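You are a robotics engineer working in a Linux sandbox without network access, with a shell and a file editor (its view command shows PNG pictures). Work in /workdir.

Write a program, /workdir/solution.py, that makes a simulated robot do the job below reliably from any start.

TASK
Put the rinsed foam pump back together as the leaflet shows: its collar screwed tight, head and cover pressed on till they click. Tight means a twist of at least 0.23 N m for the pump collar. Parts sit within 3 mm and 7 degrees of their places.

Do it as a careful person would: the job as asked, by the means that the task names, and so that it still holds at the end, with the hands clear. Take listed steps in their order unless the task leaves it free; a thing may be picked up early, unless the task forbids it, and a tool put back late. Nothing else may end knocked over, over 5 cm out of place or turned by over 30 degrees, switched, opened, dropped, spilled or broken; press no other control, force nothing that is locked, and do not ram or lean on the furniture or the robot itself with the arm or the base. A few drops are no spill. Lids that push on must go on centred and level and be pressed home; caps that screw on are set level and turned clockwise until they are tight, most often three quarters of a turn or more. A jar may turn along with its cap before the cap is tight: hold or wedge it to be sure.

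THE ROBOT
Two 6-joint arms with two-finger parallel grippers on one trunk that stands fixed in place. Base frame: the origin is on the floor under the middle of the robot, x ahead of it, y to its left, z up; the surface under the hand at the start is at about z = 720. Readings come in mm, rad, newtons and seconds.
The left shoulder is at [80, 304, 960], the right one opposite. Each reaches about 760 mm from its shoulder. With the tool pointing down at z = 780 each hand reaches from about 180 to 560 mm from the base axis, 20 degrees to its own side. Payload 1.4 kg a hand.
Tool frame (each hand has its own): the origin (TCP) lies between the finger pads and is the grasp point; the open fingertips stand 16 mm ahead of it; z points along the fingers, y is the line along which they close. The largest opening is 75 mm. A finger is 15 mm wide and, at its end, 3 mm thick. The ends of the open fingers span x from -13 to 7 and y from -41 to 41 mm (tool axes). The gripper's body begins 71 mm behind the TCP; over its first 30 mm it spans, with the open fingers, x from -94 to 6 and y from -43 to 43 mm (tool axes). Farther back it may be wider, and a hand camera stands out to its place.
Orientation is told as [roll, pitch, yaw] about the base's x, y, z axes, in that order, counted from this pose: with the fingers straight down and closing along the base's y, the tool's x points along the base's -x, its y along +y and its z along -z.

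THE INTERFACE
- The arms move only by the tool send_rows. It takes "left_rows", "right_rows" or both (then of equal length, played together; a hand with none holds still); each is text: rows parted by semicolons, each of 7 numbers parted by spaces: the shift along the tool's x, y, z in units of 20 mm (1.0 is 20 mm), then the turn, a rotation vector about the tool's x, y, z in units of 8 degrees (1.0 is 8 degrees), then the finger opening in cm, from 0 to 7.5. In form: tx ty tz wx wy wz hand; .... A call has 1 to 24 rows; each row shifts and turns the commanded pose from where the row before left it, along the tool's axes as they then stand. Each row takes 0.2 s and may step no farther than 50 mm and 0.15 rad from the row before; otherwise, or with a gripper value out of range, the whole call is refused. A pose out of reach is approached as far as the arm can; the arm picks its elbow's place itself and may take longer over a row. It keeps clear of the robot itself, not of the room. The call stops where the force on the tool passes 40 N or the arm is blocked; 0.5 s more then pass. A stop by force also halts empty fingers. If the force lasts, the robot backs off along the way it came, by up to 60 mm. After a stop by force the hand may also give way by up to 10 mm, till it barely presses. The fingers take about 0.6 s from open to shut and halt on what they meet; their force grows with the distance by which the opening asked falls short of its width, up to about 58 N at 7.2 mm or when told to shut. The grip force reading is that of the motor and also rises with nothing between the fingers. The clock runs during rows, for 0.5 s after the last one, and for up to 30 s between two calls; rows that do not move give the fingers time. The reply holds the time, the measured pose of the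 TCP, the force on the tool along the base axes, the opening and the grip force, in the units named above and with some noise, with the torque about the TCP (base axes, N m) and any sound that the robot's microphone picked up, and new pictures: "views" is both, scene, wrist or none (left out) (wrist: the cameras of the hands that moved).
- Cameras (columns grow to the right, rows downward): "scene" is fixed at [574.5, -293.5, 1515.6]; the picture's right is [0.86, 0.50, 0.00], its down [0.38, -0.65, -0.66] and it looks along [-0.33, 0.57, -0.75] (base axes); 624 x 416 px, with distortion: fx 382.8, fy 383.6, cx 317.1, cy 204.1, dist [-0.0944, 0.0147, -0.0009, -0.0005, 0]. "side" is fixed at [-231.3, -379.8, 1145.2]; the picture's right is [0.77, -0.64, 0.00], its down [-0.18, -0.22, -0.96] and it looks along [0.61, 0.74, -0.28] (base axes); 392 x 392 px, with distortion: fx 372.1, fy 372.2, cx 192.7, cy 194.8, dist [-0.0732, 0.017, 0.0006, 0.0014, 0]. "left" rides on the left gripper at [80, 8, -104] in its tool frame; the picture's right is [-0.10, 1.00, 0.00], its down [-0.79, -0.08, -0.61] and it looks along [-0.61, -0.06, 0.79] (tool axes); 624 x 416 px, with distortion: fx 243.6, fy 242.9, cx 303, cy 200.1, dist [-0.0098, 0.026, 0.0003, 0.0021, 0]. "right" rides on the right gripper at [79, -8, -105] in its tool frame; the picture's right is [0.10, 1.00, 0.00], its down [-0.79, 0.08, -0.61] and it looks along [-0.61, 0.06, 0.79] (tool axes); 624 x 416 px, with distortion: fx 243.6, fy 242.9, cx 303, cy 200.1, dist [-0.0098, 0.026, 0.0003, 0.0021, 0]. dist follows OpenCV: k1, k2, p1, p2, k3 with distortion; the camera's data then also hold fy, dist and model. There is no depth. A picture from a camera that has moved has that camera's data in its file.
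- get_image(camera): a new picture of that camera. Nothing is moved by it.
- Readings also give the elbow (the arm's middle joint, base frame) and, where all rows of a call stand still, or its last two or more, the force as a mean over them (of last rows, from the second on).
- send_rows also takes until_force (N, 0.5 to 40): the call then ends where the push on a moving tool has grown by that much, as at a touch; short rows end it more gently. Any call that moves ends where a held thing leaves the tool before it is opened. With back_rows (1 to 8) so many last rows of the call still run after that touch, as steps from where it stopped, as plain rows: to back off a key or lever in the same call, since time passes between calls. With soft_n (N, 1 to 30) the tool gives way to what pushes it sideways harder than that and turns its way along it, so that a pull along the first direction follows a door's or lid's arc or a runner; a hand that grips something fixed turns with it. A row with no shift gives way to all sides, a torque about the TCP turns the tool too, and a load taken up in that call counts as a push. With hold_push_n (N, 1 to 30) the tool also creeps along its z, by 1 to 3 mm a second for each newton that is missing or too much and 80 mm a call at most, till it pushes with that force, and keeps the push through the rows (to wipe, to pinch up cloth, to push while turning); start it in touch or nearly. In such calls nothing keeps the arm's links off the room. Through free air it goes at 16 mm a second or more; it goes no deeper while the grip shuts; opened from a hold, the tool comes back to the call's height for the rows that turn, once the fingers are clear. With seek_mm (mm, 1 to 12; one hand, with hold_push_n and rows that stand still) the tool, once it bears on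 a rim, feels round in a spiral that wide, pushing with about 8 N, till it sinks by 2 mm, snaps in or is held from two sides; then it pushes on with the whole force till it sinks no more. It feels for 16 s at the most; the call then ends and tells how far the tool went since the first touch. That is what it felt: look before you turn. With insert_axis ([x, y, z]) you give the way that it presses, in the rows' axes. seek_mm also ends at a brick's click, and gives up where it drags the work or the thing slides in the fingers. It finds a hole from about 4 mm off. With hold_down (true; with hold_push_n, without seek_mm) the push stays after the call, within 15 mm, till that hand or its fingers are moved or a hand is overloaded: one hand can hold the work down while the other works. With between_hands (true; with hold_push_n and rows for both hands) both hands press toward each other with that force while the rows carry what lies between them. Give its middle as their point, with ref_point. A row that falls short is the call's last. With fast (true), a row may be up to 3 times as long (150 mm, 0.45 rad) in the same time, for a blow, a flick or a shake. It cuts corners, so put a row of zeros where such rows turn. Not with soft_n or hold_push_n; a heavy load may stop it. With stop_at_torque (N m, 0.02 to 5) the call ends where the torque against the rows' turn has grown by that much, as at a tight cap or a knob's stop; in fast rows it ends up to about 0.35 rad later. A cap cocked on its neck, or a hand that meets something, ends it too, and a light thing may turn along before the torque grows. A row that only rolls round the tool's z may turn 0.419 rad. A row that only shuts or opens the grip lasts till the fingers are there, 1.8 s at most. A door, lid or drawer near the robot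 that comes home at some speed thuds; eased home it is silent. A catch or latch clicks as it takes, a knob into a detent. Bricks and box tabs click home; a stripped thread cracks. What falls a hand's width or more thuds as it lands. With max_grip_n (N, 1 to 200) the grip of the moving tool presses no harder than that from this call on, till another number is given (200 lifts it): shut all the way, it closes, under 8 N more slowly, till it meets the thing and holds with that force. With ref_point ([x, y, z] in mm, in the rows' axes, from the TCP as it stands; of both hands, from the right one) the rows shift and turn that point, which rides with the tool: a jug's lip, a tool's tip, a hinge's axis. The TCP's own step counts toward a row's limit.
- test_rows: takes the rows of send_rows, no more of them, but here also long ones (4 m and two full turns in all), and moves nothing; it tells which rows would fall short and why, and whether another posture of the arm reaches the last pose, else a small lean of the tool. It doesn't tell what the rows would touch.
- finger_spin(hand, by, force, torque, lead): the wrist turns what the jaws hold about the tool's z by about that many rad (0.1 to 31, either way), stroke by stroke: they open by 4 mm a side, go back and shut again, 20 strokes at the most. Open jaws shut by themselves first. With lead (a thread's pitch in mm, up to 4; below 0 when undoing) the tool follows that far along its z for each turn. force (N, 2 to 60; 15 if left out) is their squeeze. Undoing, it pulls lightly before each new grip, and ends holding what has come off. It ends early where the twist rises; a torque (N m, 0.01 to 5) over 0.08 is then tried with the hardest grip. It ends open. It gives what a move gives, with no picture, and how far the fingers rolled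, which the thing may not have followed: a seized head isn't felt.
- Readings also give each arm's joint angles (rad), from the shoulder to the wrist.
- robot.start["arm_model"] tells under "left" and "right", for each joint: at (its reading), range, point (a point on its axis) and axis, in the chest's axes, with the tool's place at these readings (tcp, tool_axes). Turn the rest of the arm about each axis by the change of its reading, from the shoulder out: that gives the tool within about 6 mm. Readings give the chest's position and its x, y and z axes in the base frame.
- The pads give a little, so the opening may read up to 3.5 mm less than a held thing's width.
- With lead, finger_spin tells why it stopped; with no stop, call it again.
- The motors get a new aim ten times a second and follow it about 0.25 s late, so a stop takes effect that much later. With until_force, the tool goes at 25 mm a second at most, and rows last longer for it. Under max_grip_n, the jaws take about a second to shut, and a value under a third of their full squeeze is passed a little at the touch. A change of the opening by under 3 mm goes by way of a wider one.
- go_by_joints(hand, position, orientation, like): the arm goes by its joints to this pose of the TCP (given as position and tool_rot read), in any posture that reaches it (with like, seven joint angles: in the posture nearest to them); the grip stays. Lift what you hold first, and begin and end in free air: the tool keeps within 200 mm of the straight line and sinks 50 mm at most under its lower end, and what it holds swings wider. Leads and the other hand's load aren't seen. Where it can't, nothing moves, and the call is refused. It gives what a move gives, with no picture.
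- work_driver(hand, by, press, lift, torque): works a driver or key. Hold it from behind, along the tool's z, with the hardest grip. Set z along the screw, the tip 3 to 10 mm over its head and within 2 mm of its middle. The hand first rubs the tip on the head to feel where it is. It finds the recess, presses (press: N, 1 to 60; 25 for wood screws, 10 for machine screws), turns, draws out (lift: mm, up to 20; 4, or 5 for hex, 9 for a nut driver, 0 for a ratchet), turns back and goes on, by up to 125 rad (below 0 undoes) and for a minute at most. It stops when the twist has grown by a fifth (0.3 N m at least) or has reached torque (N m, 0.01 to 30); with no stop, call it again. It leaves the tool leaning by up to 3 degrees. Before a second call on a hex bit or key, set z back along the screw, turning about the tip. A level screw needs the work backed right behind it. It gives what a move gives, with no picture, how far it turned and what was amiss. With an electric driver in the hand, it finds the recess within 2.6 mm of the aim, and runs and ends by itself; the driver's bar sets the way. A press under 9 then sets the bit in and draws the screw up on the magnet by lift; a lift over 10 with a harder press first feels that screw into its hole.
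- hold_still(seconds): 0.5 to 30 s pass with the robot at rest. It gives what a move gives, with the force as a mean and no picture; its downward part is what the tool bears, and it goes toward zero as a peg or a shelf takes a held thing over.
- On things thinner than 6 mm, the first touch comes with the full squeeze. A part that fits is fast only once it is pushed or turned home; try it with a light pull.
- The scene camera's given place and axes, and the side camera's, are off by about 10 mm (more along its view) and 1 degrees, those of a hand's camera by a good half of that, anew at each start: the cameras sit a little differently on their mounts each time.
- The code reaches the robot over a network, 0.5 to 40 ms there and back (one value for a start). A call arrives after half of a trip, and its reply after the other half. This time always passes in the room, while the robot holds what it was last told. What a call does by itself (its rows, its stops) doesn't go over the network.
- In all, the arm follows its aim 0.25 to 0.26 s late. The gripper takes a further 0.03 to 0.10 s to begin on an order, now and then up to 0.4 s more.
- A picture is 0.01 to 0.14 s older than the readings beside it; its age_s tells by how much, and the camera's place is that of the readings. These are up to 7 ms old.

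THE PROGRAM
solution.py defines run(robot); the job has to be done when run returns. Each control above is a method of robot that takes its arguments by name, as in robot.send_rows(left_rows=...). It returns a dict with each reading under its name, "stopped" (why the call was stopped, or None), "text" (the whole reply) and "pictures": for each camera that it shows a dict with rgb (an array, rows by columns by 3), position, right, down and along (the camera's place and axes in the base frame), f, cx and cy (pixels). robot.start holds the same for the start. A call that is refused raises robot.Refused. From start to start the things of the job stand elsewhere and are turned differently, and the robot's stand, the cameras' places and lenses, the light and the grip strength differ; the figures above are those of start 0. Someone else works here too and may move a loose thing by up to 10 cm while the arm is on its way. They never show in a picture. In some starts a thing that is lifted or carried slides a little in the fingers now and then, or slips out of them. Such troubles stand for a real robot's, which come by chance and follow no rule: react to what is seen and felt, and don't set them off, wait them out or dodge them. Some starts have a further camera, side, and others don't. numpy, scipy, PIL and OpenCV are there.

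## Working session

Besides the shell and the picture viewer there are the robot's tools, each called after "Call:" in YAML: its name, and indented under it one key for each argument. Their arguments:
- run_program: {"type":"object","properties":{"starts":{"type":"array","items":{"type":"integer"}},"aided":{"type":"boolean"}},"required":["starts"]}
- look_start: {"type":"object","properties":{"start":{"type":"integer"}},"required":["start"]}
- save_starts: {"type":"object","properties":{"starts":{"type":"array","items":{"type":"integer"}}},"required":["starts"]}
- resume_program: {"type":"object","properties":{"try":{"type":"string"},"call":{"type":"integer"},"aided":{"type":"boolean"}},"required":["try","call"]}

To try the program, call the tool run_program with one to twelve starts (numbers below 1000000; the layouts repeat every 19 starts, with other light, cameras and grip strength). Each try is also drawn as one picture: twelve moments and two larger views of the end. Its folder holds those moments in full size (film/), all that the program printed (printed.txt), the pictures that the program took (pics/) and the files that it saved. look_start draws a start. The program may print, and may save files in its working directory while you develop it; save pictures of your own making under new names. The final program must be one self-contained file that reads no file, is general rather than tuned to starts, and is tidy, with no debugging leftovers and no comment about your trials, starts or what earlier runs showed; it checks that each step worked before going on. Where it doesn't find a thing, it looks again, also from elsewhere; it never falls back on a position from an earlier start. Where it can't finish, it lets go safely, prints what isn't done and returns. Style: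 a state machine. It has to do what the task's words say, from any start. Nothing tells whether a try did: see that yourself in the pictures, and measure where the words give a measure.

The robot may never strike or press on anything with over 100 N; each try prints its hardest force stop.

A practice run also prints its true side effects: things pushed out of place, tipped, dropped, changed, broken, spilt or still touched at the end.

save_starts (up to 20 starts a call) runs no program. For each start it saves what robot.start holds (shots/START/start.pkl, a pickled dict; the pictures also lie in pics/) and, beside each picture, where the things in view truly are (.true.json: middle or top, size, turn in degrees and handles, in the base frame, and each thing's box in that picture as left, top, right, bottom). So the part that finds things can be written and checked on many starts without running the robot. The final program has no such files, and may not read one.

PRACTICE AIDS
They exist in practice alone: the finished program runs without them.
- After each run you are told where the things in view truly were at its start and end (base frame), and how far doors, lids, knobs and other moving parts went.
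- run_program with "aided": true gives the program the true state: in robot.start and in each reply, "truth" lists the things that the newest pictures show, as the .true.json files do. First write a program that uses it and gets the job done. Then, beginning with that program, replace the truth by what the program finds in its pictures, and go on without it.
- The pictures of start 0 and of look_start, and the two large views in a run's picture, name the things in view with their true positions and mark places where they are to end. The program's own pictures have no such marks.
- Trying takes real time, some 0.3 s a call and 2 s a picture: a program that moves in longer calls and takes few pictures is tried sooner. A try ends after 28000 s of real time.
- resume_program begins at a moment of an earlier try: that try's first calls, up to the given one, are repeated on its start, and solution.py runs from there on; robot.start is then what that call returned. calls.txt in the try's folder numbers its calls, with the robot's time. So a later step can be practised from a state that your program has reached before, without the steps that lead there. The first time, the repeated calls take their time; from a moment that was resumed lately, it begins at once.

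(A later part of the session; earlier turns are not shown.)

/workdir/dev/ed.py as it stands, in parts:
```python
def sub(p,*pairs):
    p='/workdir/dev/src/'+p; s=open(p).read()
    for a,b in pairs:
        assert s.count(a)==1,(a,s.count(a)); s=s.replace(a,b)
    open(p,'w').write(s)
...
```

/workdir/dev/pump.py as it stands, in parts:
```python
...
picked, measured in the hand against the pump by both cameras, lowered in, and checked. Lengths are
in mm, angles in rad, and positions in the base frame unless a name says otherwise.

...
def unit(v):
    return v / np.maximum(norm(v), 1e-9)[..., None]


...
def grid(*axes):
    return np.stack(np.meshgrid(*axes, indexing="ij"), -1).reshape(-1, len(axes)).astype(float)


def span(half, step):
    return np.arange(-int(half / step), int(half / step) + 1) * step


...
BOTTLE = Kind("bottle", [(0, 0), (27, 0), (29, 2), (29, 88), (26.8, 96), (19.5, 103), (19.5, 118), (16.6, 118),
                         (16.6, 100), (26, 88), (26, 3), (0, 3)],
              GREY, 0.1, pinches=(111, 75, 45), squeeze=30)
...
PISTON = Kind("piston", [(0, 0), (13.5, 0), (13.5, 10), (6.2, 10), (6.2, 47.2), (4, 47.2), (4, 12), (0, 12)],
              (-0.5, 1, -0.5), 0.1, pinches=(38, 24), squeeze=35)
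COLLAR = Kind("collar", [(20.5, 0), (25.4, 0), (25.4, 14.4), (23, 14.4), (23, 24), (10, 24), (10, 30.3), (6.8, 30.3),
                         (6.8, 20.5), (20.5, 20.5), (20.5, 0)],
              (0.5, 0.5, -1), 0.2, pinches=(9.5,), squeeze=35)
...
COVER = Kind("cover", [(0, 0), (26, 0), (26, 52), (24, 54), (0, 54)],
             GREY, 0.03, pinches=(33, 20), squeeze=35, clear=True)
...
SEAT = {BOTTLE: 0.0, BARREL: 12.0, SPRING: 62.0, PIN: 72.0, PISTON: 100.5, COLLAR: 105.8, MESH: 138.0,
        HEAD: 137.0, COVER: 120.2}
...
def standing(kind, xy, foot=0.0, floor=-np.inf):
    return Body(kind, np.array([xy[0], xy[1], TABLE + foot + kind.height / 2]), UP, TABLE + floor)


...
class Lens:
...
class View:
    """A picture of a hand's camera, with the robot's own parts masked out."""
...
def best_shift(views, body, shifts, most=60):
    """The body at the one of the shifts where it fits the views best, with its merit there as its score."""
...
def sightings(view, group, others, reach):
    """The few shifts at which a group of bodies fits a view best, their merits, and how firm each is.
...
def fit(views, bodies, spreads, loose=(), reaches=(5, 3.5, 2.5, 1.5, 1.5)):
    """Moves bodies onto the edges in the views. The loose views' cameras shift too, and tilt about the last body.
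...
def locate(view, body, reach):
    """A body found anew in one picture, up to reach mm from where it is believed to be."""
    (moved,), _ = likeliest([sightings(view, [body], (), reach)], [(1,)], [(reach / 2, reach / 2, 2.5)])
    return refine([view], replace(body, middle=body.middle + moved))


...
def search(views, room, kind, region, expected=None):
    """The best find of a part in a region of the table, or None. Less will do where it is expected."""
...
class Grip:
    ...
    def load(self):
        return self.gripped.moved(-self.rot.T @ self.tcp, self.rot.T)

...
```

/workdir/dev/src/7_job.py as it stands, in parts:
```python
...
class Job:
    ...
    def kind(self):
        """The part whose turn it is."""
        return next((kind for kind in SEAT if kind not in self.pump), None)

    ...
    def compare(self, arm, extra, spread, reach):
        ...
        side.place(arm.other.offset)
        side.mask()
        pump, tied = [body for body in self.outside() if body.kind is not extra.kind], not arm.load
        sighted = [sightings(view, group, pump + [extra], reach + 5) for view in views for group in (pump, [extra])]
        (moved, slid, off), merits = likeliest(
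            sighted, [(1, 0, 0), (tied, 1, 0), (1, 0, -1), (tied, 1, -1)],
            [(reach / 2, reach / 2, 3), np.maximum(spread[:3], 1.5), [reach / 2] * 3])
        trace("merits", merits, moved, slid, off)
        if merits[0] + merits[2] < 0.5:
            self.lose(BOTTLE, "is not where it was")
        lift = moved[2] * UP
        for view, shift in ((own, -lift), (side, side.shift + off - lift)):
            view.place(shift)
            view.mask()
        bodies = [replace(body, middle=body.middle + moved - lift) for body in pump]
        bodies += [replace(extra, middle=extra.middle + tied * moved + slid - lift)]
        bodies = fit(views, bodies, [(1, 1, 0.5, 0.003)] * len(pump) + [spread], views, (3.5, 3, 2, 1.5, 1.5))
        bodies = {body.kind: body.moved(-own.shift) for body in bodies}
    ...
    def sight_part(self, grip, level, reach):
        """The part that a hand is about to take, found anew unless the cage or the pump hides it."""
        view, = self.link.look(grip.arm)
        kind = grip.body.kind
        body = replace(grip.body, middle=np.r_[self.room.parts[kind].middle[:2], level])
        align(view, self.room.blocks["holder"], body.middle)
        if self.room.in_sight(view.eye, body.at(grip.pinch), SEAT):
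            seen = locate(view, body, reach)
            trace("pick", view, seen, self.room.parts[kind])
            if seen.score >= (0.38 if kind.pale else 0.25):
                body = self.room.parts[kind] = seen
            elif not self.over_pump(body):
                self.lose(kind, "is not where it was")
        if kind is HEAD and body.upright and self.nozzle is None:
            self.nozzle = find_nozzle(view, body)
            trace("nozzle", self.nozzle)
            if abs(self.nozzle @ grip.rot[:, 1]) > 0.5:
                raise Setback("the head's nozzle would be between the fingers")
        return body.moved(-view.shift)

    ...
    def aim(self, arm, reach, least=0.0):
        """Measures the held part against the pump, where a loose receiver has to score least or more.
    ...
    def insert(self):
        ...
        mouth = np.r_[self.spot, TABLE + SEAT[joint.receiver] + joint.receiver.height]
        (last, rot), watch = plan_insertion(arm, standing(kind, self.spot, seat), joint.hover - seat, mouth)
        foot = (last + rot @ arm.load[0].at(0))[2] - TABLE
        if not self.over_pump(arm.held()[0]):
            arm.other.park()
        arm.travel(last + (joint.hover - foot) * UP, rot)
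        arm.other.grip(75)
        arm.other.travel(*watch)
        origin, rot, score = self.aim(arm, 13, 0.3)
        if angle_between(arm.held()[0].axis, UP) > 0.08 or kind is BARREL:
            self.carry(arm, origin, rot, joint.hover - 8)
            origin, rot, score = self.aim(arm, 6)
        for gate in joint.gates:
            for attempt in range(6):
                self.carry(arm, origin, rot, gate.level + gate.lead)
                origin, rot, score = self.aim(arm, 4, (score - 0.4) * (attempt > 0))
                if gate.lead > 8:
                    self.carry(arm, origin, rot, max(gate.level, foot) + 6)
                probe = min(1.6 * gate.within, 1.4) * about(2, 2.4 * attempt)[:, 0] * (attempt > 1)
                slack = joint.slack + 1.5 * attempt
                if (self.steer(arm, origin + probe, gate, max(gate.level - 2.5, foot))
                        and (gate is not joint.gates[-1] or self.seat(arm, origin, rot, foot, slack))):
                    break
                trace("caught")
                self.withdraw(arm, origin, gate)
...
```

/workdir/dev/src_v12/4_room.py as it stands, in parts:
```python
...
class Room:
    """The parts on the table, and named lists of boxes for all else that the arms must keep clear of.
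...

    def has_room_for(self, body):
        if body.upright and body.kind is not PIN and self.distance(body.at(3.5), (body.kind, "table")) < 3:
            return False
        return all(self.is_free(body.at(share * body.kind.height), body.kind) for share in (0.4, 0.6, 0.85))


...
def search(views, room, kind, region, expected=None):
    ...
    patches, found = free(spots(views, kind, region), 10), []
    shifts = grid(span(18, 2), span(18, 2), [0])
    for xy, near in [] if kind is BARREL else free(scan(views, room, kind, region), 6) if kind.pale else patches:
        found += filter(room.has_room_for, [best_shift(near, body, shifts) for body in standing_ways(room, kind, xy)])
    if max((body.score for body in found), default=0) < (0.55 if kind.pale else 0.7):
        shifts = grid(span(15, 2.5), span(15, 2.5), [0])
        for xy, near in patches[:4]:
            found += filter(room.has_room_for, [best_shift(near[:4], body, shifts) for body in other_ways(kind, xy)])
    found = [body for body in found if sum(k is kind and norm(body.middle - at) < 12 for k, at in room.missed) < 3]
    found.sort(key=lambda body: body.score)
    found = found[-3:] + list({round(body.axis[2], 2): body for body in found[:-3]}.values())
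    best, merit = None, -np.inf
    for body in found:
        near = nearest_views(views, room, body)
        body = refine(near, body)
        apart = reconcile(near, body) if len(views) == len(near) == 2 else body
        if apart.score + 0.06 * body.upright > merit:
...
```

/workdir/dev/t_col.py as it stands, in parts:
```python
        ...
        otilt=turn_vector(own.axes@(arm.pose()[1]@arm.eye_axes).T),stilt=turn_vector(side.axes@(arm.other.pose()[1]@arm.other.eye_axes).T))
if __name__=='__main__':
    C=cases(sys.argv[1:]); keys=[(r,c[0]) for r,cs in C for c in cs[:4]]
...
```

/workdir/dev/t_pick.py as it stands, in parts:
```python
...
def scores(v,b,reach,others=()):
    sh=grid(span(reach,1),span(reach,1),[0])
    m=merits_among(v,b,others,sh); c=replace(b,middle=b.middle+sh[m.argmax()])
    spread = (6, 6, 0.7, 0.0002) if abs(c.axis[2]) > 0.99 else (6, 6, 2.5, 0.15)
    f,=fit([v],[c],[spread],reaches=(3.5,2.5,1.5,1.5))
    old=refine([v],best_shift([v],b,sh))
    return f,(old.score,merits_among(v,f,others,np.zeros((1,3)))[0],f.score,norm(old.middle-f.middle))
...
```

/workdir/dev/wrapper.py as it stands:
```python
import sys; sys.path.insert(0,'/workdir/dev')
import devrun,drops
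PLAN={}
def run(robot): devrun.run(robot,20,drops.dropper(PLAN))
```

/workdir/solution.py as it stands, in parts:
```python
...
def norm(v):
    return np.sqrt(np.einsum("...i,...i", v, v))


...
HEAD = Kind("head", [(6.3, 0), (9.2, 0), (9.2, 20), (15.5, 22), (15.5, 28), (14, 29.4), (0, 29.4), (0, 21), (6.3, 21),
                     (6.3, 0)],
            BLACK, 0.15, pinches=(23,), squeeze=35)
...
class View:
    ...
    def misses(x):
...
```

```bash
cd /workdir/dev; sh build.sh; cat > t_q.py <<'E'
import json,cv2,numpy as np,pump
from pump import *
np.set_printoptions(precision=2,suppress=True)
class R:
    def behind_holder(s,e,p): return np.zeros(len(p),bool)
class A: room=R()
def V(run,k):
    j=json.load(open('../runs/%s/pics/%s.json'%(run,k))); j['rgb']=cv2.imread('../runs/%s/pics/%s.png'%(run,k))[...,::-1].copy()
    v=View.__new__(View); v.lens=Lens(j); v.arm=A(); v.raw=j['rgb']; v.channels={}
    sp=v.raw[::3,::3].astype(np.float32); lit=sp[sp.min(2)>=np.percentile(sp.min(2),55)]+1
    v.white=np.median(lit/lit.mean(1,keepdims=True),0)*max(np.percentile(lit.mean(1),25),30)
    v.eye=np.array(j['position']); v.axes=np.array([j['right'],j['down'],j['along']]).T; v.shift=np.zeros(3)
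    v.open=np.ones(v.raw.shape[:2],np.float32); return v
def ray(v,px): return unit(v.axes@np.array([(px[0]-303)/243.6,(px[1]-200.1)/242.9,1]))
def on(v,px,z): r=ray(v,px); return v.eye+r*(z-v.eye[2])/r[2]
if __name__=='__main__':
    a=V('065_start232','616_left'); b=V('065_start232','620_left'); c=V('065_start232','626_left')
    print('616 mesh top',on(a,(306,166),878),'head',on(a,(318,20),745))
    print('620 mesh top',on(b,(276,240),878),'collar',on(b,(295,190),843),'foot',on(b,(334,90),720),'head',on(b,(475,150),745))
    print('626 head',on(c,(232,190),745))
    for k in ('571_left','589_left','608_left'):
        v=V('065_start228',k); p=on(v,(305,128),720); print(k,p,unit(p+[0,0,20]-v.eye))
        s=locate(v,standing(COVER,p[:2]),16); print(s.middle,s.score)
        for dz in (-9,-6,-3,0,3,6,9):
            bb=standing(COVER,p[:2]); bb.middle[2]+=dz; t=best_shift([v],bb,grid(span(6,1),span(24,1),[0])); print('  ',dz,t.middle,round(t.score,2),end='')
        print()
        for d in ([0,8],[0,-8],[0,14],[0,-14],[0,20],[0,-20]):
            t=locate(v,standing(COVER,s.middle[:2]+d),16); print('  ',d,t.middle,round(t.score,2),end='')
        print()
E
python3 t_q.py; grep -n "def swing" -A32 src/5_arm.py; grep -n "def play" -A40 src/5_arm.py; grep -n "def ease" -A22 src/6_plans.py; grep -n "def viewpoints" -A25 src/6_plans.py
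```

```text
616 mesh top [407.76 147.99 878.  ] head [331.39 218.07 745.  ]
620 mesh top [418.65 194.62 878.  ] collar [420.12 185.45 843.  ] foot [422.34 151.39 720.  ] head [323.68 227.15 745.  ]
626 head [358.79 216.   745.  ]
571_left [465.91 -53.32 720.  ] [-0.01 -0.86 -0.52]
[465.68 -49.19 746.98] 0.47599456908345567
   -9 [468.91 -68.32 738.  ] 0.32   -6 [467.91 -57.32 741.  ] 0.42   -3 [466.91 -53.32 744.  ] 0.51   0 [466.91 -49.32 747.  ] 0.5   3 [465.91 -45.32 750.  ] 0.42   6 [465.91 -41.32 753.  ] 0.34   9 [466.91 -41.32 756.  ] 0.24
   [0, 8] [465.68 -48.6  747.39] 0.48   [0, -8] [465.66 -49.29 746.91] 0.48   [0, 14] [465.68 -48.44 747.5 ] 0.47   [0, -14] [465.84 -49.9  746.39] 0.49   [0, 20] [465.7  -48.04 747.8 ] 0.48   [0, -20] [466.18 -50.54 745.81] 0.5
589_left [465.23 -52.63 720.  ] [-0.01 -0.86 -0.52]
[465.87 -49.05 746.83] 0.47698860728583864
   -9 [469.23 -67.63 738.  ] 0.33   -6 [467.23 -57.63 741.  ] 0.42   -3 [467.23 -53.63 744.  ] 0.51   0 [466.23 -49.63 747.  ] 0.49   3 [466.23 -44.63 750.  ] 0.41   6 [466.23 -41.63 753.  ] 0.34   9 [467.23 -40.63 756.  ] 0.25
   [0, 8] [466.01 -48.64 747.14] 0.48   [0, -8] [465.78 -49.15 746.75] 0.47   [0, 14] [465.8  -48.29 747.35] 0.47   [0, -14] [466.08 -49.79 746.22] 0.49   [0, 20] [465.81 -47.89 747.67] 0.47   [0, -20] [466.3  -50.35 745.71] 0.49
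608_left [461.65 -48.32 720.  ] [-0.01 -0.85 -0.52]
[466.17 -49.07 746.45] 0.4501390493377464
   -9 [467.65 -67.32 738.  ] 0.32   -6 [467.65 -57.32 741.  ] 0.43   -3 [467.65 -53.32 744.  ] 0.49   0 [466.65 -49.32 747.  ] 0.44   3 [464.65 -44.32 750.  ] 0.35   6 [466.65 -41.32 753.  ] 0.28   9 [465.65 -38.32 756.  ] 0.21
   [0, 8] [466.08 -48.68 746.75] 0.44   [0, -8] [466.21 -49.48 746.13] 0.45   [0, 14] [465.98 -48.29 747.02] 0.44   [0, -14] [466.34 -49.88 745.81] 0.46   [0, 20] [465.9  -47.92 747.27] 0.43   [0, -20] [466.77 -50.29 745.42] 0.47
178:    def swing(self, goal):
179-        """Goes to some joints with all of them turning evenly."""
180-        start = self.joints()
181-        self.trail = self.trail[-7:] + [start]
182-        tcps, rots, _ = forward(self.base, start + np.linspace(0, 1, 21)[:, None] * (goal - start))
183-        turns = norm(turn_vector(rots[1:] @ rots[:-1].transpose(0, 2, 1)))
184-        steps = 20 * max(norm(np.diff(tcps, axis=0)).max() / (25 if self.load else 40), turns.max() / 0.14)
185-        self.play(*forward(self.base, start + self.eased(steps) * (goal - start))[:2])
186-
187-    def travel(self, tcp, rot):
188-        """Goes to a pose by a way that keeps clear of everything."""
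189-        goal = self.solve(tcp, rot)
190-        if np.abs(goal - self.joints()).max() > 0.015:
191-            for q in self.route(self.joints(), goal):
192-                self.swing(q)
193-
194-    def route(self, start, goal):
195-        """Joints to pass from start to goal: the cheapest way through a web whose legs are checked as needed."""
196-        beside = self.other.balls(self.other.joints(), load=self.other.load)
197-        ends = np.array([start, goal])
198-        end_free, end_tcps = self.clearance(ends, None, self.load, (), beside), self.true_pose(ends)[0]
199-        if end_free[1] < min(-6, end_free[0]):
200-            self.barred.append(goal)
201-            raise Setback(f"there is no room for the {self.name} arm where it should go")
202-        near = np.vstack([self.ways_out(q) for q in ends])
203-        spread = np.random.default_rng(len(self.barred)).normal(0, 0.35, (8,) + near.shape)
204-        nodes = np.vstack([near, *(near + spread), *self.trail])
205-        nodes = np.vstack([ends, nodes[self.clearance(nodes, None, self.load, (), beside) > 2]])
206-        costs, checked = cdist(nodes, nodes, "chebyshev") + 0.15, set()
207-        while len(checked) < 900:
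208-            before = dijkstra(costs, indices=1, return_predecessors=True)[1]
209-            path = [0]
210-            while path[-1] != 1 and path[-1] >= 0:
119:    def play(self, tcps, rots, **options):
120-        """Runs through read poses. False where a stop that the options asked for ended it early."""
121-        tcp, rot = self.reading()
122-        rows = []
123-        for next_tcp, next_rot in zip(tcps, rots):
124-            shift, rotation = rot.T @ (next_tcp - tcp), turn_vector(rot.T @ next_rot)
125-            count = 1 + int(max(norm(shift) / 48, norm(rotation) / 0.147))
126-            rows += [self.row(turn(-k / count * rotation) @ shift / count, rotation / count) for k in range(count)]
127-            tcp, rot = next_tcp, next_rot
128-        for first in range(0, len(rows), 24):
129-            self.link.send(**{self.name + "_rows": ";".join(rows[first:first + 24])}, **options)
130-            if self.load and not self.holds():
131-                raise Setback(f"the {self.load[0].kind.name} left the fingers")
132-            if "out of reach" in self.link.reply["text"]:
133-                self.barred.append(inverse(self.base, tcp, rot))
134-                raise Setback(f"the {self.name} arm could not get there")
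135-            if self.link.reply["stopped"]:
136-                if "until_force" in options:
137-                    return False
138-                raise Setback(self.link.reply["stopped"])
139-        return True
140-
141-    def holds(self):
142-        return self.gap > max(0.6 * self.held_gap - 0.5, 0.6)
143-
144-    @staticmethod
145-    def eased(steps):
146-        share = np.linspace(0, 1, 2 + int(1.5 * steps))[1:, None]
147-        return share * share * (3 - 2 * share)
148-
149-    def line(self, tcp, rot=None, step=20, **options):
150-        """Goes straight to a pose. Each call also makes up for what the last one fell short."""
151-        q = self.solve(tcp, self.pose()[1] if rot is None else rot)
152-        if joint_room(q) < -0.05:
153-            raise Setback(f"a pose is out of the {self.name} arm's reach")
154-        (start, start_rot), (end, end_rot, _) = self.reading(), forward(self.base, q)
155-        rotation = turn_vector(start_rot.T @ end_rot)
156-        share = self.eased(max(norm(end - start) / step, norm(rotation) / min(0.13, step / 100)))
157-        return self.play(start + share * (end - start), start_rot @ turn(share * rotation), **options)
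158-
159-    def settle(self, tcp, rot, within=1.2):
9:def ease(arm, tcps, rots, gap, without=(), beside=None):
10-    """How freely an arm can take each series of poses (last axis): up to 2, and -inf where it cannot."""
11-    q = arm.solve(tcps, np.broadcast_to(rots, tcps.shape + (3,)))
12-    merit = np.minimum(joint_room(q).min(-1), 0.45) / 0.45
13-    able, free = merit > 0.12, np.full(merit.shape, 20.0)
14-    for k in range(q.shape[-2]):
15-        free[able] = np.minimum(free[able], arm.clearance(q[able, k], gap, (), without, beside, low=True))
16-        able &= free > 0
17-    merit += np.sqrt(np.abs(free) / 20) - 1.5 * np.exp(-np.abs(free) / 2.5) - 2 * arm.shuns(q).max(-1)
18-    return np.where(able, merit, -np.inf)
19-
20-
21-def way_out(room, body):
22-    """The sideways shift, mostly none, after which a part can be lifted straight up."""
23-    sideways = [np.zeros(3)] + [length * unit(way * [1, 1, 0]) + 3 * UP for length in (10, 30, 55, 80)
24-                                for way in (body.axis, *about(2, circle(12))[:, :, 0])]
25-    balls = body.balls()[:, :3]
26-    now = room.distance(balls, (body.kind, "table"))
27-    least = np.where(now > 0, np.minimum(now, 3) - 2.5, -np.inf)
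28-    for shift in sideways:
29-        steps = np.vstack([np.linspace(0.2, 1, 5)[:, None] * shift, shift + np.arange(6, 100, 6)[:, None] * UP])
30-        if (room.distance(balls + steps[:, None], (body.kind, "table")) > least).all():
31-            return shift
223:def viewpoints(arm, target, rises, distances, without=()):
224-    """Merits, TCPs, tool axes and sight lines of poses from which the camera sees target beside the fingers."""
225-    heading, rise, distance, below, aside = grid(circle(24), rises, distances, (0.15, 0.4), (-0.5, 0, 0.5)).T
226-    sight = np.c_[np.cos(rise) * np.cos(heading), np.cos(rise) * np.sin(heading), -np.sin(rise)]
227-    eye = target - distance[:, None] * sight
228-    rot = facing(heading + aside, np.pi / 2 - rise + below - CAMERA_PITCH)
229-    tcp = eye - rot @ arm.eye
230-    merit = ease(arm, tcp[:, None], rot[:, None], 75.0) - distance / 120 - 0.2 * np.abs(aside)
231-    keep = merit > -np.inf
232-    keep[keep] = arm.clearance(arm.solve(tcp[keep], rot[keep]), 75.0) > 12
233-    keep[keep] = arm.room.in_sight(eye[keep], target, without)
234-    return merit[keep], tcp[keep], rot[keep], sight[keep]
235-
236-
237-def plan_watch(arm, mouth, merits, paths, rots):
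238-    """Which of an arm's paths to take, and a pose from which the other hand then watches from the side."""
239-    rises, distances = (0.2, 0.4, 0.6), (150, 180, 215, 260)
240-    view_merits, view_tcps, view_rots, sights = viewpoints(arm.other, mouth, rises, distances, SEAT)
241-    view_joints = arm.other.solve(view_tcps, view_rots)
242-    coming = np.linspace(arm.other.solve(*arm.other.parked), view_joints, 8, axis=1)[:, 3:-1]
243-    best = -np.inf, None, None
244-    for k in np.argsort(-merits)[:24:2]:
245-        if merits[k] == -np.inf or not len(sights):
246-            break
247-        joints = arm.solve(paths[k], np.array([rots[k]] * len(paths[k])))
248-        beside = arm.balls(joints, arm.gap + 12, arm.load).reshape(-1, 4)
```

```bash
cd /workdir/dev; cat ../runs/065_start229/printed.txt; grep -n "APPROACH" src/2_parts.py src/5_arm.py src/6_plans.py | head -3; grep -n "merits\|'aim'\|\"aim\"\|compare" wrapper.py | head; grep -h -A2 "merits" ../runs/05[0-2]_*/printed.txt | head -24; ls ../runs | cut -c1-3 | uniq -c | tail -22; nproc; ls -ld --time-style=full-iso ../runs/065_* ../runs/065_*/printed.txt ../runs/065_*/solution.py | awk '{print $7,$9}' | sort | cut -c1-8,19-
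```

```text
setback: the piston is not seated
setback: the head's nozzle would be between the fingers
The pump is assembled.
src/6_plans.py:4:APPROACH = 45.0
src/6_plans.py:84:        sides, backs = np.array([0, -4, 4, -8, 8]), np.array([14, 30, APPROACH, 55, 65, APPROACH + 35])
src/6_plans.py:90:        return grid([side], [0], [-APPROACH - 35, -APPROACH - 20, -14] if far else [-APPROACH, -14])
      8 044
      5 045
      7 046
      1 047
      1 048
      1 049
      1 050
     12 051
     12 052
     12 053
     12 054
      2 055
      1 056
      1 057
      1 058
      1 059
      1 060
      1 061
      1 062
      1 063
      1 064
     12 065
2
15:41:03 ../runs/065_start235/solution.py
15:41:05 ../runs/065_start230/solution.py
15:41:05 ../runs/065_start231/solution.py
15:41:05 ../runs/065_start227/solution.py
15:41:29 ../runs/065_start233/solution.py
15:41:30 ../runs/065_start229/solution.py
15:41:31 ../runs/065_start225/solution.py
15:41:31 ../runs/065_start228/solution.py
15:41:54 ../runs/065_start224/solution.py
15:41:55 ../runs/065_start232/solution.py
15:41:57 ../runs/065_start234/solution.py
15:41:57 ../runs/065_start226/solution.py
16:03:17 ../runs/065_start231/printed.txt
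16:03:40 ../runs/065_start235/printed.txt
16:03:51 ../runs/065_start231
16:04:13 ../runs/065_start235
16:04:25 ../runs/065_start226/printed.txt
16:04:27 ../runs/065_start227/printed.txt
16:04:36 ../runs/065_start230/printed.txt
16:04:55 ../runs/065_start226
16:05:00 ../runs/065_start227
16:05:01 ../runs/065_start233/printed.txt
16:05:05 ../runs/065_start230
16:05:34 ../runs/065_start233
16:05:37 ../runs/065_start229/printed.txt
16:06:11 ../runs/065_start229
16:07:57 ../runs/065_start225/printed.txt
16:08:45 ../runs/065_start225
16:08:58 ../runs/065_start234/printed.txt
16:09:32 ../runs/065_start234
16:09:49 ../runs/065_start224/printed.txt
16:10:25 ../runs/065_start224
16:20:38 ../runs/065_start228/printed.txt
16:21:39 ../runs/065_start228
16:27:45 ../runs/065_start232/printed.txt
16:29:15 ../runs/065_start232
```

```bash
cd /workdir/dev; diff -r src src_v12 && echo same; cmp ../solution.py final_065.py; grep -n "def trace" -A45 wrapper.py devrun.py 2>/dev/null | cut -c1-190 | head -70; grep -l "merits" ../runs/0[3-6]*/printed.txt | wc -l; grep -h -A2 "merits" ../runs/04[4-6]_*/printed.txt | cut -c1-260 | sed -n 40,56p
```

```text
same
devrun.py:36:def trace(what,*a):
devrun.py-37-    job=G['job']
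devrun.py-38-    if what!='steer' and G.get('steer'): print('    steer',' '.join(G.pop('steer')))
devrun.py-39-    if what in('pick','hold','seen'):
devrun.py-40-        view,seen,was=a[:3]; n=save(what+'_'+seen.kind.name,overlay(view,[seen])); pickle.dump((PB(seen),PB(was)),open('ov/%03d.was'%G['k'],'wb'))
devrun.py-41-        print('  %s %s d%s s%.2f tilt%.0f'%(n,view.arm.name[0],seen.middle-was.middle,a[3] if len(a)>3 else seen.score,np.degrees(angle_between(seen.axis,UP))),tinfo(seen))
devrun.py-42-    elif what=='peer':
devrun.py-43-        view,body,off=a; print('  %s PEER'%save('peer_'+body.kind.name,overlay(view,[body])),off,tinfo(body))
devrun.py-44-    elif what=='merits': G['merits']='m'+'/'.join('%.1f'%m for m in a[0])
devrun.py-45-    elif what=='compare':
devrun.py-46-        own,side,bodies=a; bs=[b.moved(own.shift) for b in bodies.values()]; G['bodies']=bodies
devrun.py-47-        G['last']=save('cmp_'+bs[-1].kind.name,np.hstack([overlay(own,bs),overlay(side,bs)]))+' '+G['merits']
devrun.py-48-    elif what=='aim':
devrun.py-49-        held,rec,bodies=a; kind=held.kind; t,b=tr(kind.name),tr(rec.kind.name) if tr(rec.kind.name) is not None else tr('bottle'); o=rec.at(rec.kind.height)-(SEAT[rec.kind]+rec.
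devrun.py-50-        print('  %s foot%.1f d%s tilt%.1f lift%.1f'%(G['last'],(held.at(0)-o)[2],(o-held.middle)[:2],np.degrees(angle_between(held.axis,UP)),job.height_error),' '.join('%s%.2f'%
devrun.py-51-              'T foot%.0f d%s tilt%s'%(t[2]-720-kind.height/2,(b-t)[:2],G['T'][kind.name]['tilt']) if t is not None and b is not None else '')
devrun.py-52-    elif what=='check':
devrun.py-53-        body,=a; t=G['T'].get(body.kind.name)
devrun.py-54-        print('  %s CHECK %.1f tilt%.1f'%(G['last'],body.at(0)[2]-720-SEAT[body.kind],np.degrees(angle_between(body.axis,UP))),' '.join('%s%.2f'%(k.name[:3],b.score) for k,b in 
devrun.py-55-    elif what=='study': print('  %03d study(%d)'%(G['k'],len(a[0])),desc(a[2]))
devrun.py-56-    elif what=='hunt': print('  %03d hunt %s at'%(G['k'],a[1].name),a[2][:2],desc(a[3]),'T',tr(a[1].name))
devrun.py-57-    elif what=='grip': g=a[0]; print('  grip %s pinch%d play%d aside%d skew%.1f lean%.2f m%.1f'%(g.arm.name[0],g.pinch,g.play,g.aside,g.skew,angle_between(-g.rot[:,2],g.body.axi
devrun.py-58-    elif what=='steer': G.setdefault('steer',[]).append('%.1f/%.1f/%.0f'%(norm(a[0][:2]),-a[0][2],a[2]))
devrun.py-59-    elif what=='twist': G.setdefault('steer',[]).append('%.2f(%.2f,%.2f,%.0f)'%(a[0],a[1].read('ft_torque')[2],a[2].read('ft_torque')[2],np.degrees(a[1].read('tool_rot')[2])))
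devrun.py-60-    else: print(' ',what,*[np.round(x,2) if isinstance(x,(float,np.ndarray)) else x for x in a])
devrun.py-61-pump.trace=trace
devrun.py-62-def run(robot,most=10,hook=None,job=None):
devrun.py-63-    import sys; out=sys.stdout; sys.stdout=open('log.txt','w',buffering=1)
devrun.py-64-    t0=time.time(); job=G['job']=job or Job(Log(robot))
devrun.py-65-    for name in 'survey find_pump fetch set_aside put_down insert check check_collar screw unscrew lift_pump hold_bottle tighten free_bottle press recover finish give_up'.split(
devrun.py-66-        if hasattr(job,name):
devrun.py-67-            def wrap(f,name=name):
devrun.py-68-                def g():
devrun.py-69-                    trace_flush(); print('%s %s call%d real%.0f sim%.0f'%(name.upper(),job.kind and job.kind.name,G['n'],time.time()-t0,job.link.reply['time_s']),flush=True)
devrun.py-70-                    return f()
devrun.py-71-                return g
devrun.py-72-            setattr(job,name,wrap(getattr(job,name)))
devrun.py-73-    look,compare=job.link.look,job.compare
devrun.py-74-    def look2(*arms):
devrun.py-75-        v=look(*arms)
devrun.py-76-        if job.surveyed: dump(arms[0].name)
devrun.py-77-        G['args']=None; return v
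devrun.py-78-    def compare2(arm,extra,*a,**k): G['args']=(PB(extra),a,k); return compare(arm,extra,*a,**k)
devrun.py-79-    job.link.look,job.compare=look2,compare2
devrun.py-80-    pump.MOST_SETBACKS=most
devrun.py-81-    if hook: hook(job)
--
devrun.py:86:def trace_flush():
devrun.py-87-    if G.get('steer'): print('    steer',' '.join(G.pop('steer')))
0
```

```bash
cd /workdir/dev; grep -h "cmp_" ../runs/04[4-6]_*/log.txt | cut -c1-200 | sed -n 20,34p; python3 - <<'E'
import glob,re,collections,numpy as np
R=collections.defaultdict(list)
for f in glob.glob('/workdir/runs/0[456]*/log.txt'):
    for l in open(f):
        m=re.search(r'cmp_(\w+).* m([\d.]+)/([\d.]+)/([\d.]+)/([\d.]+)',l)
        if not m: continue
        sc={k:float(v) for k,v in re.findall(r' ([a-z]{3})(\d\.\d\d)\b',l)}
        own=m.group(1)[:3]; p=[v for k,v in sc.items() if k!=own]
        if p: R[m.group(1)].append((float(m.group(2))+float(m.group(4)),max(p),sc.get('col',1) if own!='col' else 1,f[14:26]))
for k,v in R.items():
    print(k,len(v))
    for j,n in enumerate(('merit','maxscore','collar')): print('   ',n,[(round(x[j],2),x[3]) for x in sorted(v,key=lambda x:x[j])[:4]],np.median([x[j] for x in v]))
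E
cat > t_q2.py <<'E'
from t_q import *
for k in ('603','616','665','687','732','749'):
    vs=[V('065_start232',k+'_'+s) for s in('left','right')]
    P=[standing(c,np.array([408.,148]),SEAT[c]) for c in (BOTTLE,PISTON,COLLAR)]
    out=[]
    for v in vs:
        sh,me,_=sightings(v,P,P,24); b=fit([v],[replace(p,middle=p.middle+sh[0]) for p in P],[(1,1,.5,.003)]*3,[v],(3.5,3,2,1.5,1.5))
        out.append((round(float(me[0]),2),[round(float(x.score),2) for x in b]))
    print(k,out)
E
python3 t_q2.py
```

```text
  046_cmp_head m2.0/0.6/2.1/0.9 foot178.6 d[3.2 3.3] tilt0.3 lift0.4 bot0.83 pis0.50 col0.86 mes0.69 hea0.79 T foot177 d[5. 6.] tilt1
  047_cmp_head m1.9/0.6/2.0/0.9 foot163.0 d[ 0.4 -0.4] tilt0.4 lift0.2 bot0.82 pis0.52 col0.82 mes0.65 hea0.69 T foot161 d[2. 2.] tilt1
  048_cmp_head m1.9/0.7/0.8/0.7 CHECK 1.3 tilt0.9 bot0.91 pis0.00 col0.81 mes0.00 hea0.68 T 0.3 tilt1
  051_cmp_cover m2.2/0.8/2.0/0.4 foot186.8 d[-2.1 -0.5] tilt0.9 lift-0.6 bot0.78 col0.83 hea0.78 cov0.75 T foot186 d[ 1. -1.] tilt2
  052_cmp_cover m2.0/0.8/2.0/0.4 foot170.4 d[ 1.8 -0.1] tilt1.7 lift-0.9 bot0.73 col0.78 hea0.61 cov0.68 T foot170 d[ 4. -1.] tilt2
  053_cmp_cover m1.6/0.8/1.5/0.4 foot133.9 d[ 0.  -0.4] tilt0.6 lift-1.5 bot0.75 col0.65 hea0.54 cov0.80 T foot134 d[ 1. -1.] tilt1
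  054_cmp_cover m1.6/0.8/1.5/0.4 CHECK -0.0 tilt0.9 bot0.72 col0.46 hea0.63 cov0.78 T -0.2 tilt0
  005_cmp_barrel m0.8/0.8/0.6/0.8 foot135.9 d[ 5.4 -0.9] tilt0.8 lift-5.0 bot0.64 bar0.88 T foot135 d[5. 3.] tilt3
  006_cmp_barrel m0.8/0.7/0.6/0.8 foot131.2 d[0.1 0.1] tilt0.2 lift-6.4 bot0.56 bar0.90 T foot132 d[-1.  3.] tilt2
  007_cmp_barrel m0.6/0.7/0.6/0.6 foot40.0 d[5.1 3.3] tilt1.1 lift-5.6 bot0.67 bar0.55 T foot40 d[4. 4.] tilt2
  008_cmp_barrel m0.8/0.8/0.6/0.8 CHECK -0.5 tilt1.0 bot0.60 bar0.91 T 0.0 tilt0
  011_cmp_spring m1.8/0.7/1.3/0.7 foot147.6 d[-11.6   0.5] tilt0.6 lift-0.2 bot0.79 bar0.88 spr0.50 T foot146 d[-12.   0.] tilt5
  012_cmp_spring m1.8/0.7/1.2/0.6 foot127.6 d[-1.8 -0.4] tilt1.9 lift0.2 bot0.71 bar0.82 spr0.39 T foot129 d[-1. -1.] tilt6
  016_cmp_pin m1.8/0.7/1.4/0.7 foot147.3 d[-3.3  0. ] tilt0.4 lift1.0 bot0.73 bar0.88 pin0.95 T foot148 d[-2.  1.] tilt1
  017_cmp_pin m1.8/0.7/1.3/0.6 foot129.8 d[0.2 0.2] tilt0.2 lift0.6 bot0.74 bar0.84 pin0.92 T foot130 d[2. 1.] tilt2
barrel 274
    merit [(0.7, '051_start100'), (0.7, '051_start97/'), (0.7, '046_start45/'), (0.7, '043_start62/')] 1.2999999999999998
    maxscore [(0.34, '041_start48/'), (0.35, '041_start48/'), (0.35, '040_start19/'), (0.39, '044_start128')] 0.695
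    collar [(1, '051_start100'), (1, '051_start100'), (1, '051_start100'), (1, '051_start100')] 1.0
spring 130
    merit [(1.5, '055_start219'), (1.6, '051_start105'), (1.6, '051_start105'), (1.6, '055_start219')] 3.2
    maxscore [(0.78, '052_start136'), (0.81, '043_start67/'), (0.82, '044_start69/'), (0.82, '051_start102')] 0.88
    collar [(1, '051_start100'), (1, '051_start100'), (1, '051_start105'), (1, '051_start105')] 1.0
pin 132
    merit [(1.2, '040_start26/'), (1.2, '040_start26/'), (2.7, '040_start19/'), (2.8, '046_start45/')] 3.2
    maxscore [(0.8, '041_start38/'), (0.83, '046_start41/'), (0.83, '043_start67/'), (0.83, '043_start67/')] 0.89
    collar [(1, '051_start100'), (1, '051_start100'), (1, '051_start105'), (1, '051_start105')] 1.0
piston 216
    merit [(1.3, '063_start219'), (1.4, '064_start219'), (1.5, '063_start219'), (2.3, '055_start219')] 3.0
    maxscore [(0.37, '063_start219'), (0.38, '064_start219'), (0.44, '063_start219'), (0.75, '041_start51/')] 0.88
    collar [(1, '051_start100'), (1, '051_start100'), (1, '051_start100'), (1, '051_start105')] 1.0
collar 425
    merit [(1.4, '052_start113'), (1.5, '052_start113'), (1.6, '051_start100'), (1.6, '043_start62/')] 2.7
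    maxscore [(0.56, '041_start45/'), (0.56, '041_start45/'), (0.59, '041_start45/'), (0.61, '045_start75/')] 0.86
    collar [(1, '051_start100'), (1, '051_start100'), (1, '051_start100'), (1, '051_start100')] 1.0
mesh 176
    merit [(2.5, '040_start22/'), (2.5, '040_start22/'), (2.6, '040_start22/'), (2.6, '040_start22/')] 3.6999999999999997
    maxscore [(0.83, '040_start24/'), (0.84, '040_start22/'), (0.84, '044_start65/'), (0.84, '044_start65/')] 0.9
    collar [(0.79, '044_start64/'), (0.8, '041_start41/'), (0.8, '052_start136'), (0.81, '052_start112')] 0.88
head 164
    merit [(2.1, '046_start77/'), (2.2, '043_start67/'), (2.3, '045_start66/'), (2.3, '040_start24/')] 3.8
    maxscore [(0.66, '052_start115'), (0.67, '052_start115'), (0.7, '052_start115'), (0.75, '041_start51/')] 0.88
    collar [(0.62, '052_start115'), (0.62, '052_start115'), (0.63, '052_start115'), (0.64, '052_start115')] 0.865
cover 208
    merit [(2.5, '041_start38/'), (2.5, '052_start111'), (2.6, '051_start96/'), (2.6, '051_start96/')] 3.4
    maxscore [(0.56, '052_start111'), (0.56, '051_start96/'), (0.58, '045_start66/'), (0.58, '052_start111')] 0.82
    collar [(0.31, '045_start73/'), (0.33, '045_start72/'), (0.33, '051_start102'), (0.34, '040_start26/')] 0.665
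Traceback (most recent call last):
  File "/workdir/dev/t_q2.py", line 7, in <module>
    sh,me,_=sightings(v,P,P,24); b=fit([v],[replace(p,middle=p.middle+sh[0]) for p in P],[(1,1,.5,.003)]*3,[v],(3.5,3,2,1.5,1.5))
                                   ~~~^^^^^^^^^^^^^^^^^^^^^^^^^^^^^^^^^^^^^^^^^^^^^^^^^^^^^^^^^^^^^^^^^^^^^^^^^^^^^^^^^^^^^^^^^^^
  File "/workdir/dev/pump.py", line 710, in fit
    view.place(view.shift + step[:3])
    ~~~~~~~~~~^^^^^^^^^^^^^^^^^^^^^^^
  File "/workdir/dev/pump.py", line 493, in place
    tcp, rot = self.arm.true_pose(self.joints)
               ^^^^^^^^^^^^^^^^^^
AttributeError: 'A' object has no attribute 'true_pose'
```

```bash
cd /workdir/dev; cat > e1.py <<'E'
from ed import *
sub('7_job.py',
 ("        if merits[0] + merits[2] < 0.5:\n","        if merits[0] + merits[2] < (1.4 if any(body.kind is COLLAR for body in pump) else 0.5):\n"),
 ("""        origin, rot, score = self.aim(arm, 13, 0.3)
""","""        origin, rot, _ = self.aim(arm, 13, 0.3)
"""),
 ("            origin, rot, score = self.aim(arm, 6)\n        for gate in joint.gates:\n","            origin, rot, _ = self.aim(arm, 6)\n        for gate in joint.gates:\n            scores = []\n"),
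 ("""                origin, rot, score = self.aim(arm, 4, (score - 0.4) * (attempt > 0))
""","""                origin, rot, score = self.aim(arm, 4, scores[0] - 0.4 if attempt > 1 else 0.0)
                scores.append(score)
"""),
 ('''        """The part that a hand is about to take, found anew unless the cage or the pump hides it."""
''','''        """The part that a hand is about to take, found anew unless the cage or the pump hides it.

        A pale part may show more faintly each time that it was missed here and then seen from elsewhere.
        """
'''),
 ("""            if seen.score >= (0.38 if kind.pale else 0.25):
                body = self""","""            if seen.score >= (0.38 - 0.08 * self.room.misses(body) if kind.pale else 0.25):
                body = self"""))
sub('4_room.py',
 ("if sum(k is kind and norm(body.middle - at) < 12 for k, at in room.missed) < 3]","if room.misses(body) < 3]"),
 ("    def has_room_for(self","""    def misses(self, body):
        return sum(kind is body.kind and norm(body.middle - place) < 12 for kind, place in self.missed)

    def has_room_for(self"""))
E
python3 e1.py && sh build.sh && python3 final.py && python3 lint.py; diff final_065.py ../solution.py; cp ../solution.py final_066.py; cp -r src src_v13
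cat > t_q2.py <<'E'
from t_q import *
for k in ('603','616','665','687','732','749'):
    P=[standing(c,np.array([408.,148]),SEAT[c]) for c in (BOTTLE,PISTON,COLLAR)]
    print(k,[round(float(sightings(V('065_start232',k+'_'+s),P,P,24)[1][0]),2) for s in('left','right')])
r=Room(np.array([0,0,960.])); b=standing(COVER,np.array([400.,0])); r.missed=[(COVER,b.middle+1),(HEAD,b.middle)]; print(r.misses(b))
E
timeout 40 python3 t_q2.py
```

```text
2542 lines
856a857,859
>     def misses(self, body):
>         return sum(kind is body.kind and norm(body.middle - place) < 12 for kind, place in self.missed)
> 
961c964
<     found = [body for body in found if sum(k is kind and norm(body.middle - at) < 12 for k, at in room.missed) < 3]
---
>     found = [body for body in found if room.misses(body) < 3]
1993c1996
<         if merits[0] + merits[2] < 0.5:
---
>         if merits[0] + merits[2] < (1.4 if any(body.kind is COLLAR for body in pump) else 0.5):
2074c2077,2080
<         """The part that a hand is about to take, found anew unless the cage or the pump hides it."""
---
>         """The part that a hand is about to take, found anew unless the cage or the pump hides it.
> 
>         A pale part may show more faintly each time that it was missed here and then seen from elsewhere.
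>         """
2081c2087
<             if seen.score >= (0.38 if kind.pale else 0.25):
---
>             if seen.score >= (0.38 - 0.08 * self.room.misses(body) if kind.pale else 0.25):
2279c2285
<         origin, rot, score = self.aim(arm, 13, 0.3)
---
>         origin, rot, _ = self.aim(arm, 13, 0.3)
2282c2288
<             origin, rot, score = self.aim(arm, 6)
---
>             origin, rot, _ = self.aim(arm, 6)
2283a2290
>             scores = []
2286c2293,2294
<                 origin, rot, score = self.aim(arm, 4, (score - 0.4) * (attempt > 0))
---
>                 origin, rot, score = self.aim(arm, 4, scores[0] - 0.4 if attempt > 1 else 0.0)
>                 scores.append(score)
603 [2.32, 1.6]
616 [1.64, 1.67]
665 [0.82, 0.16]
687 [0.63, 0.42]
732 [0.63, 0.23]
749 [0.69, 0.19]
1
```

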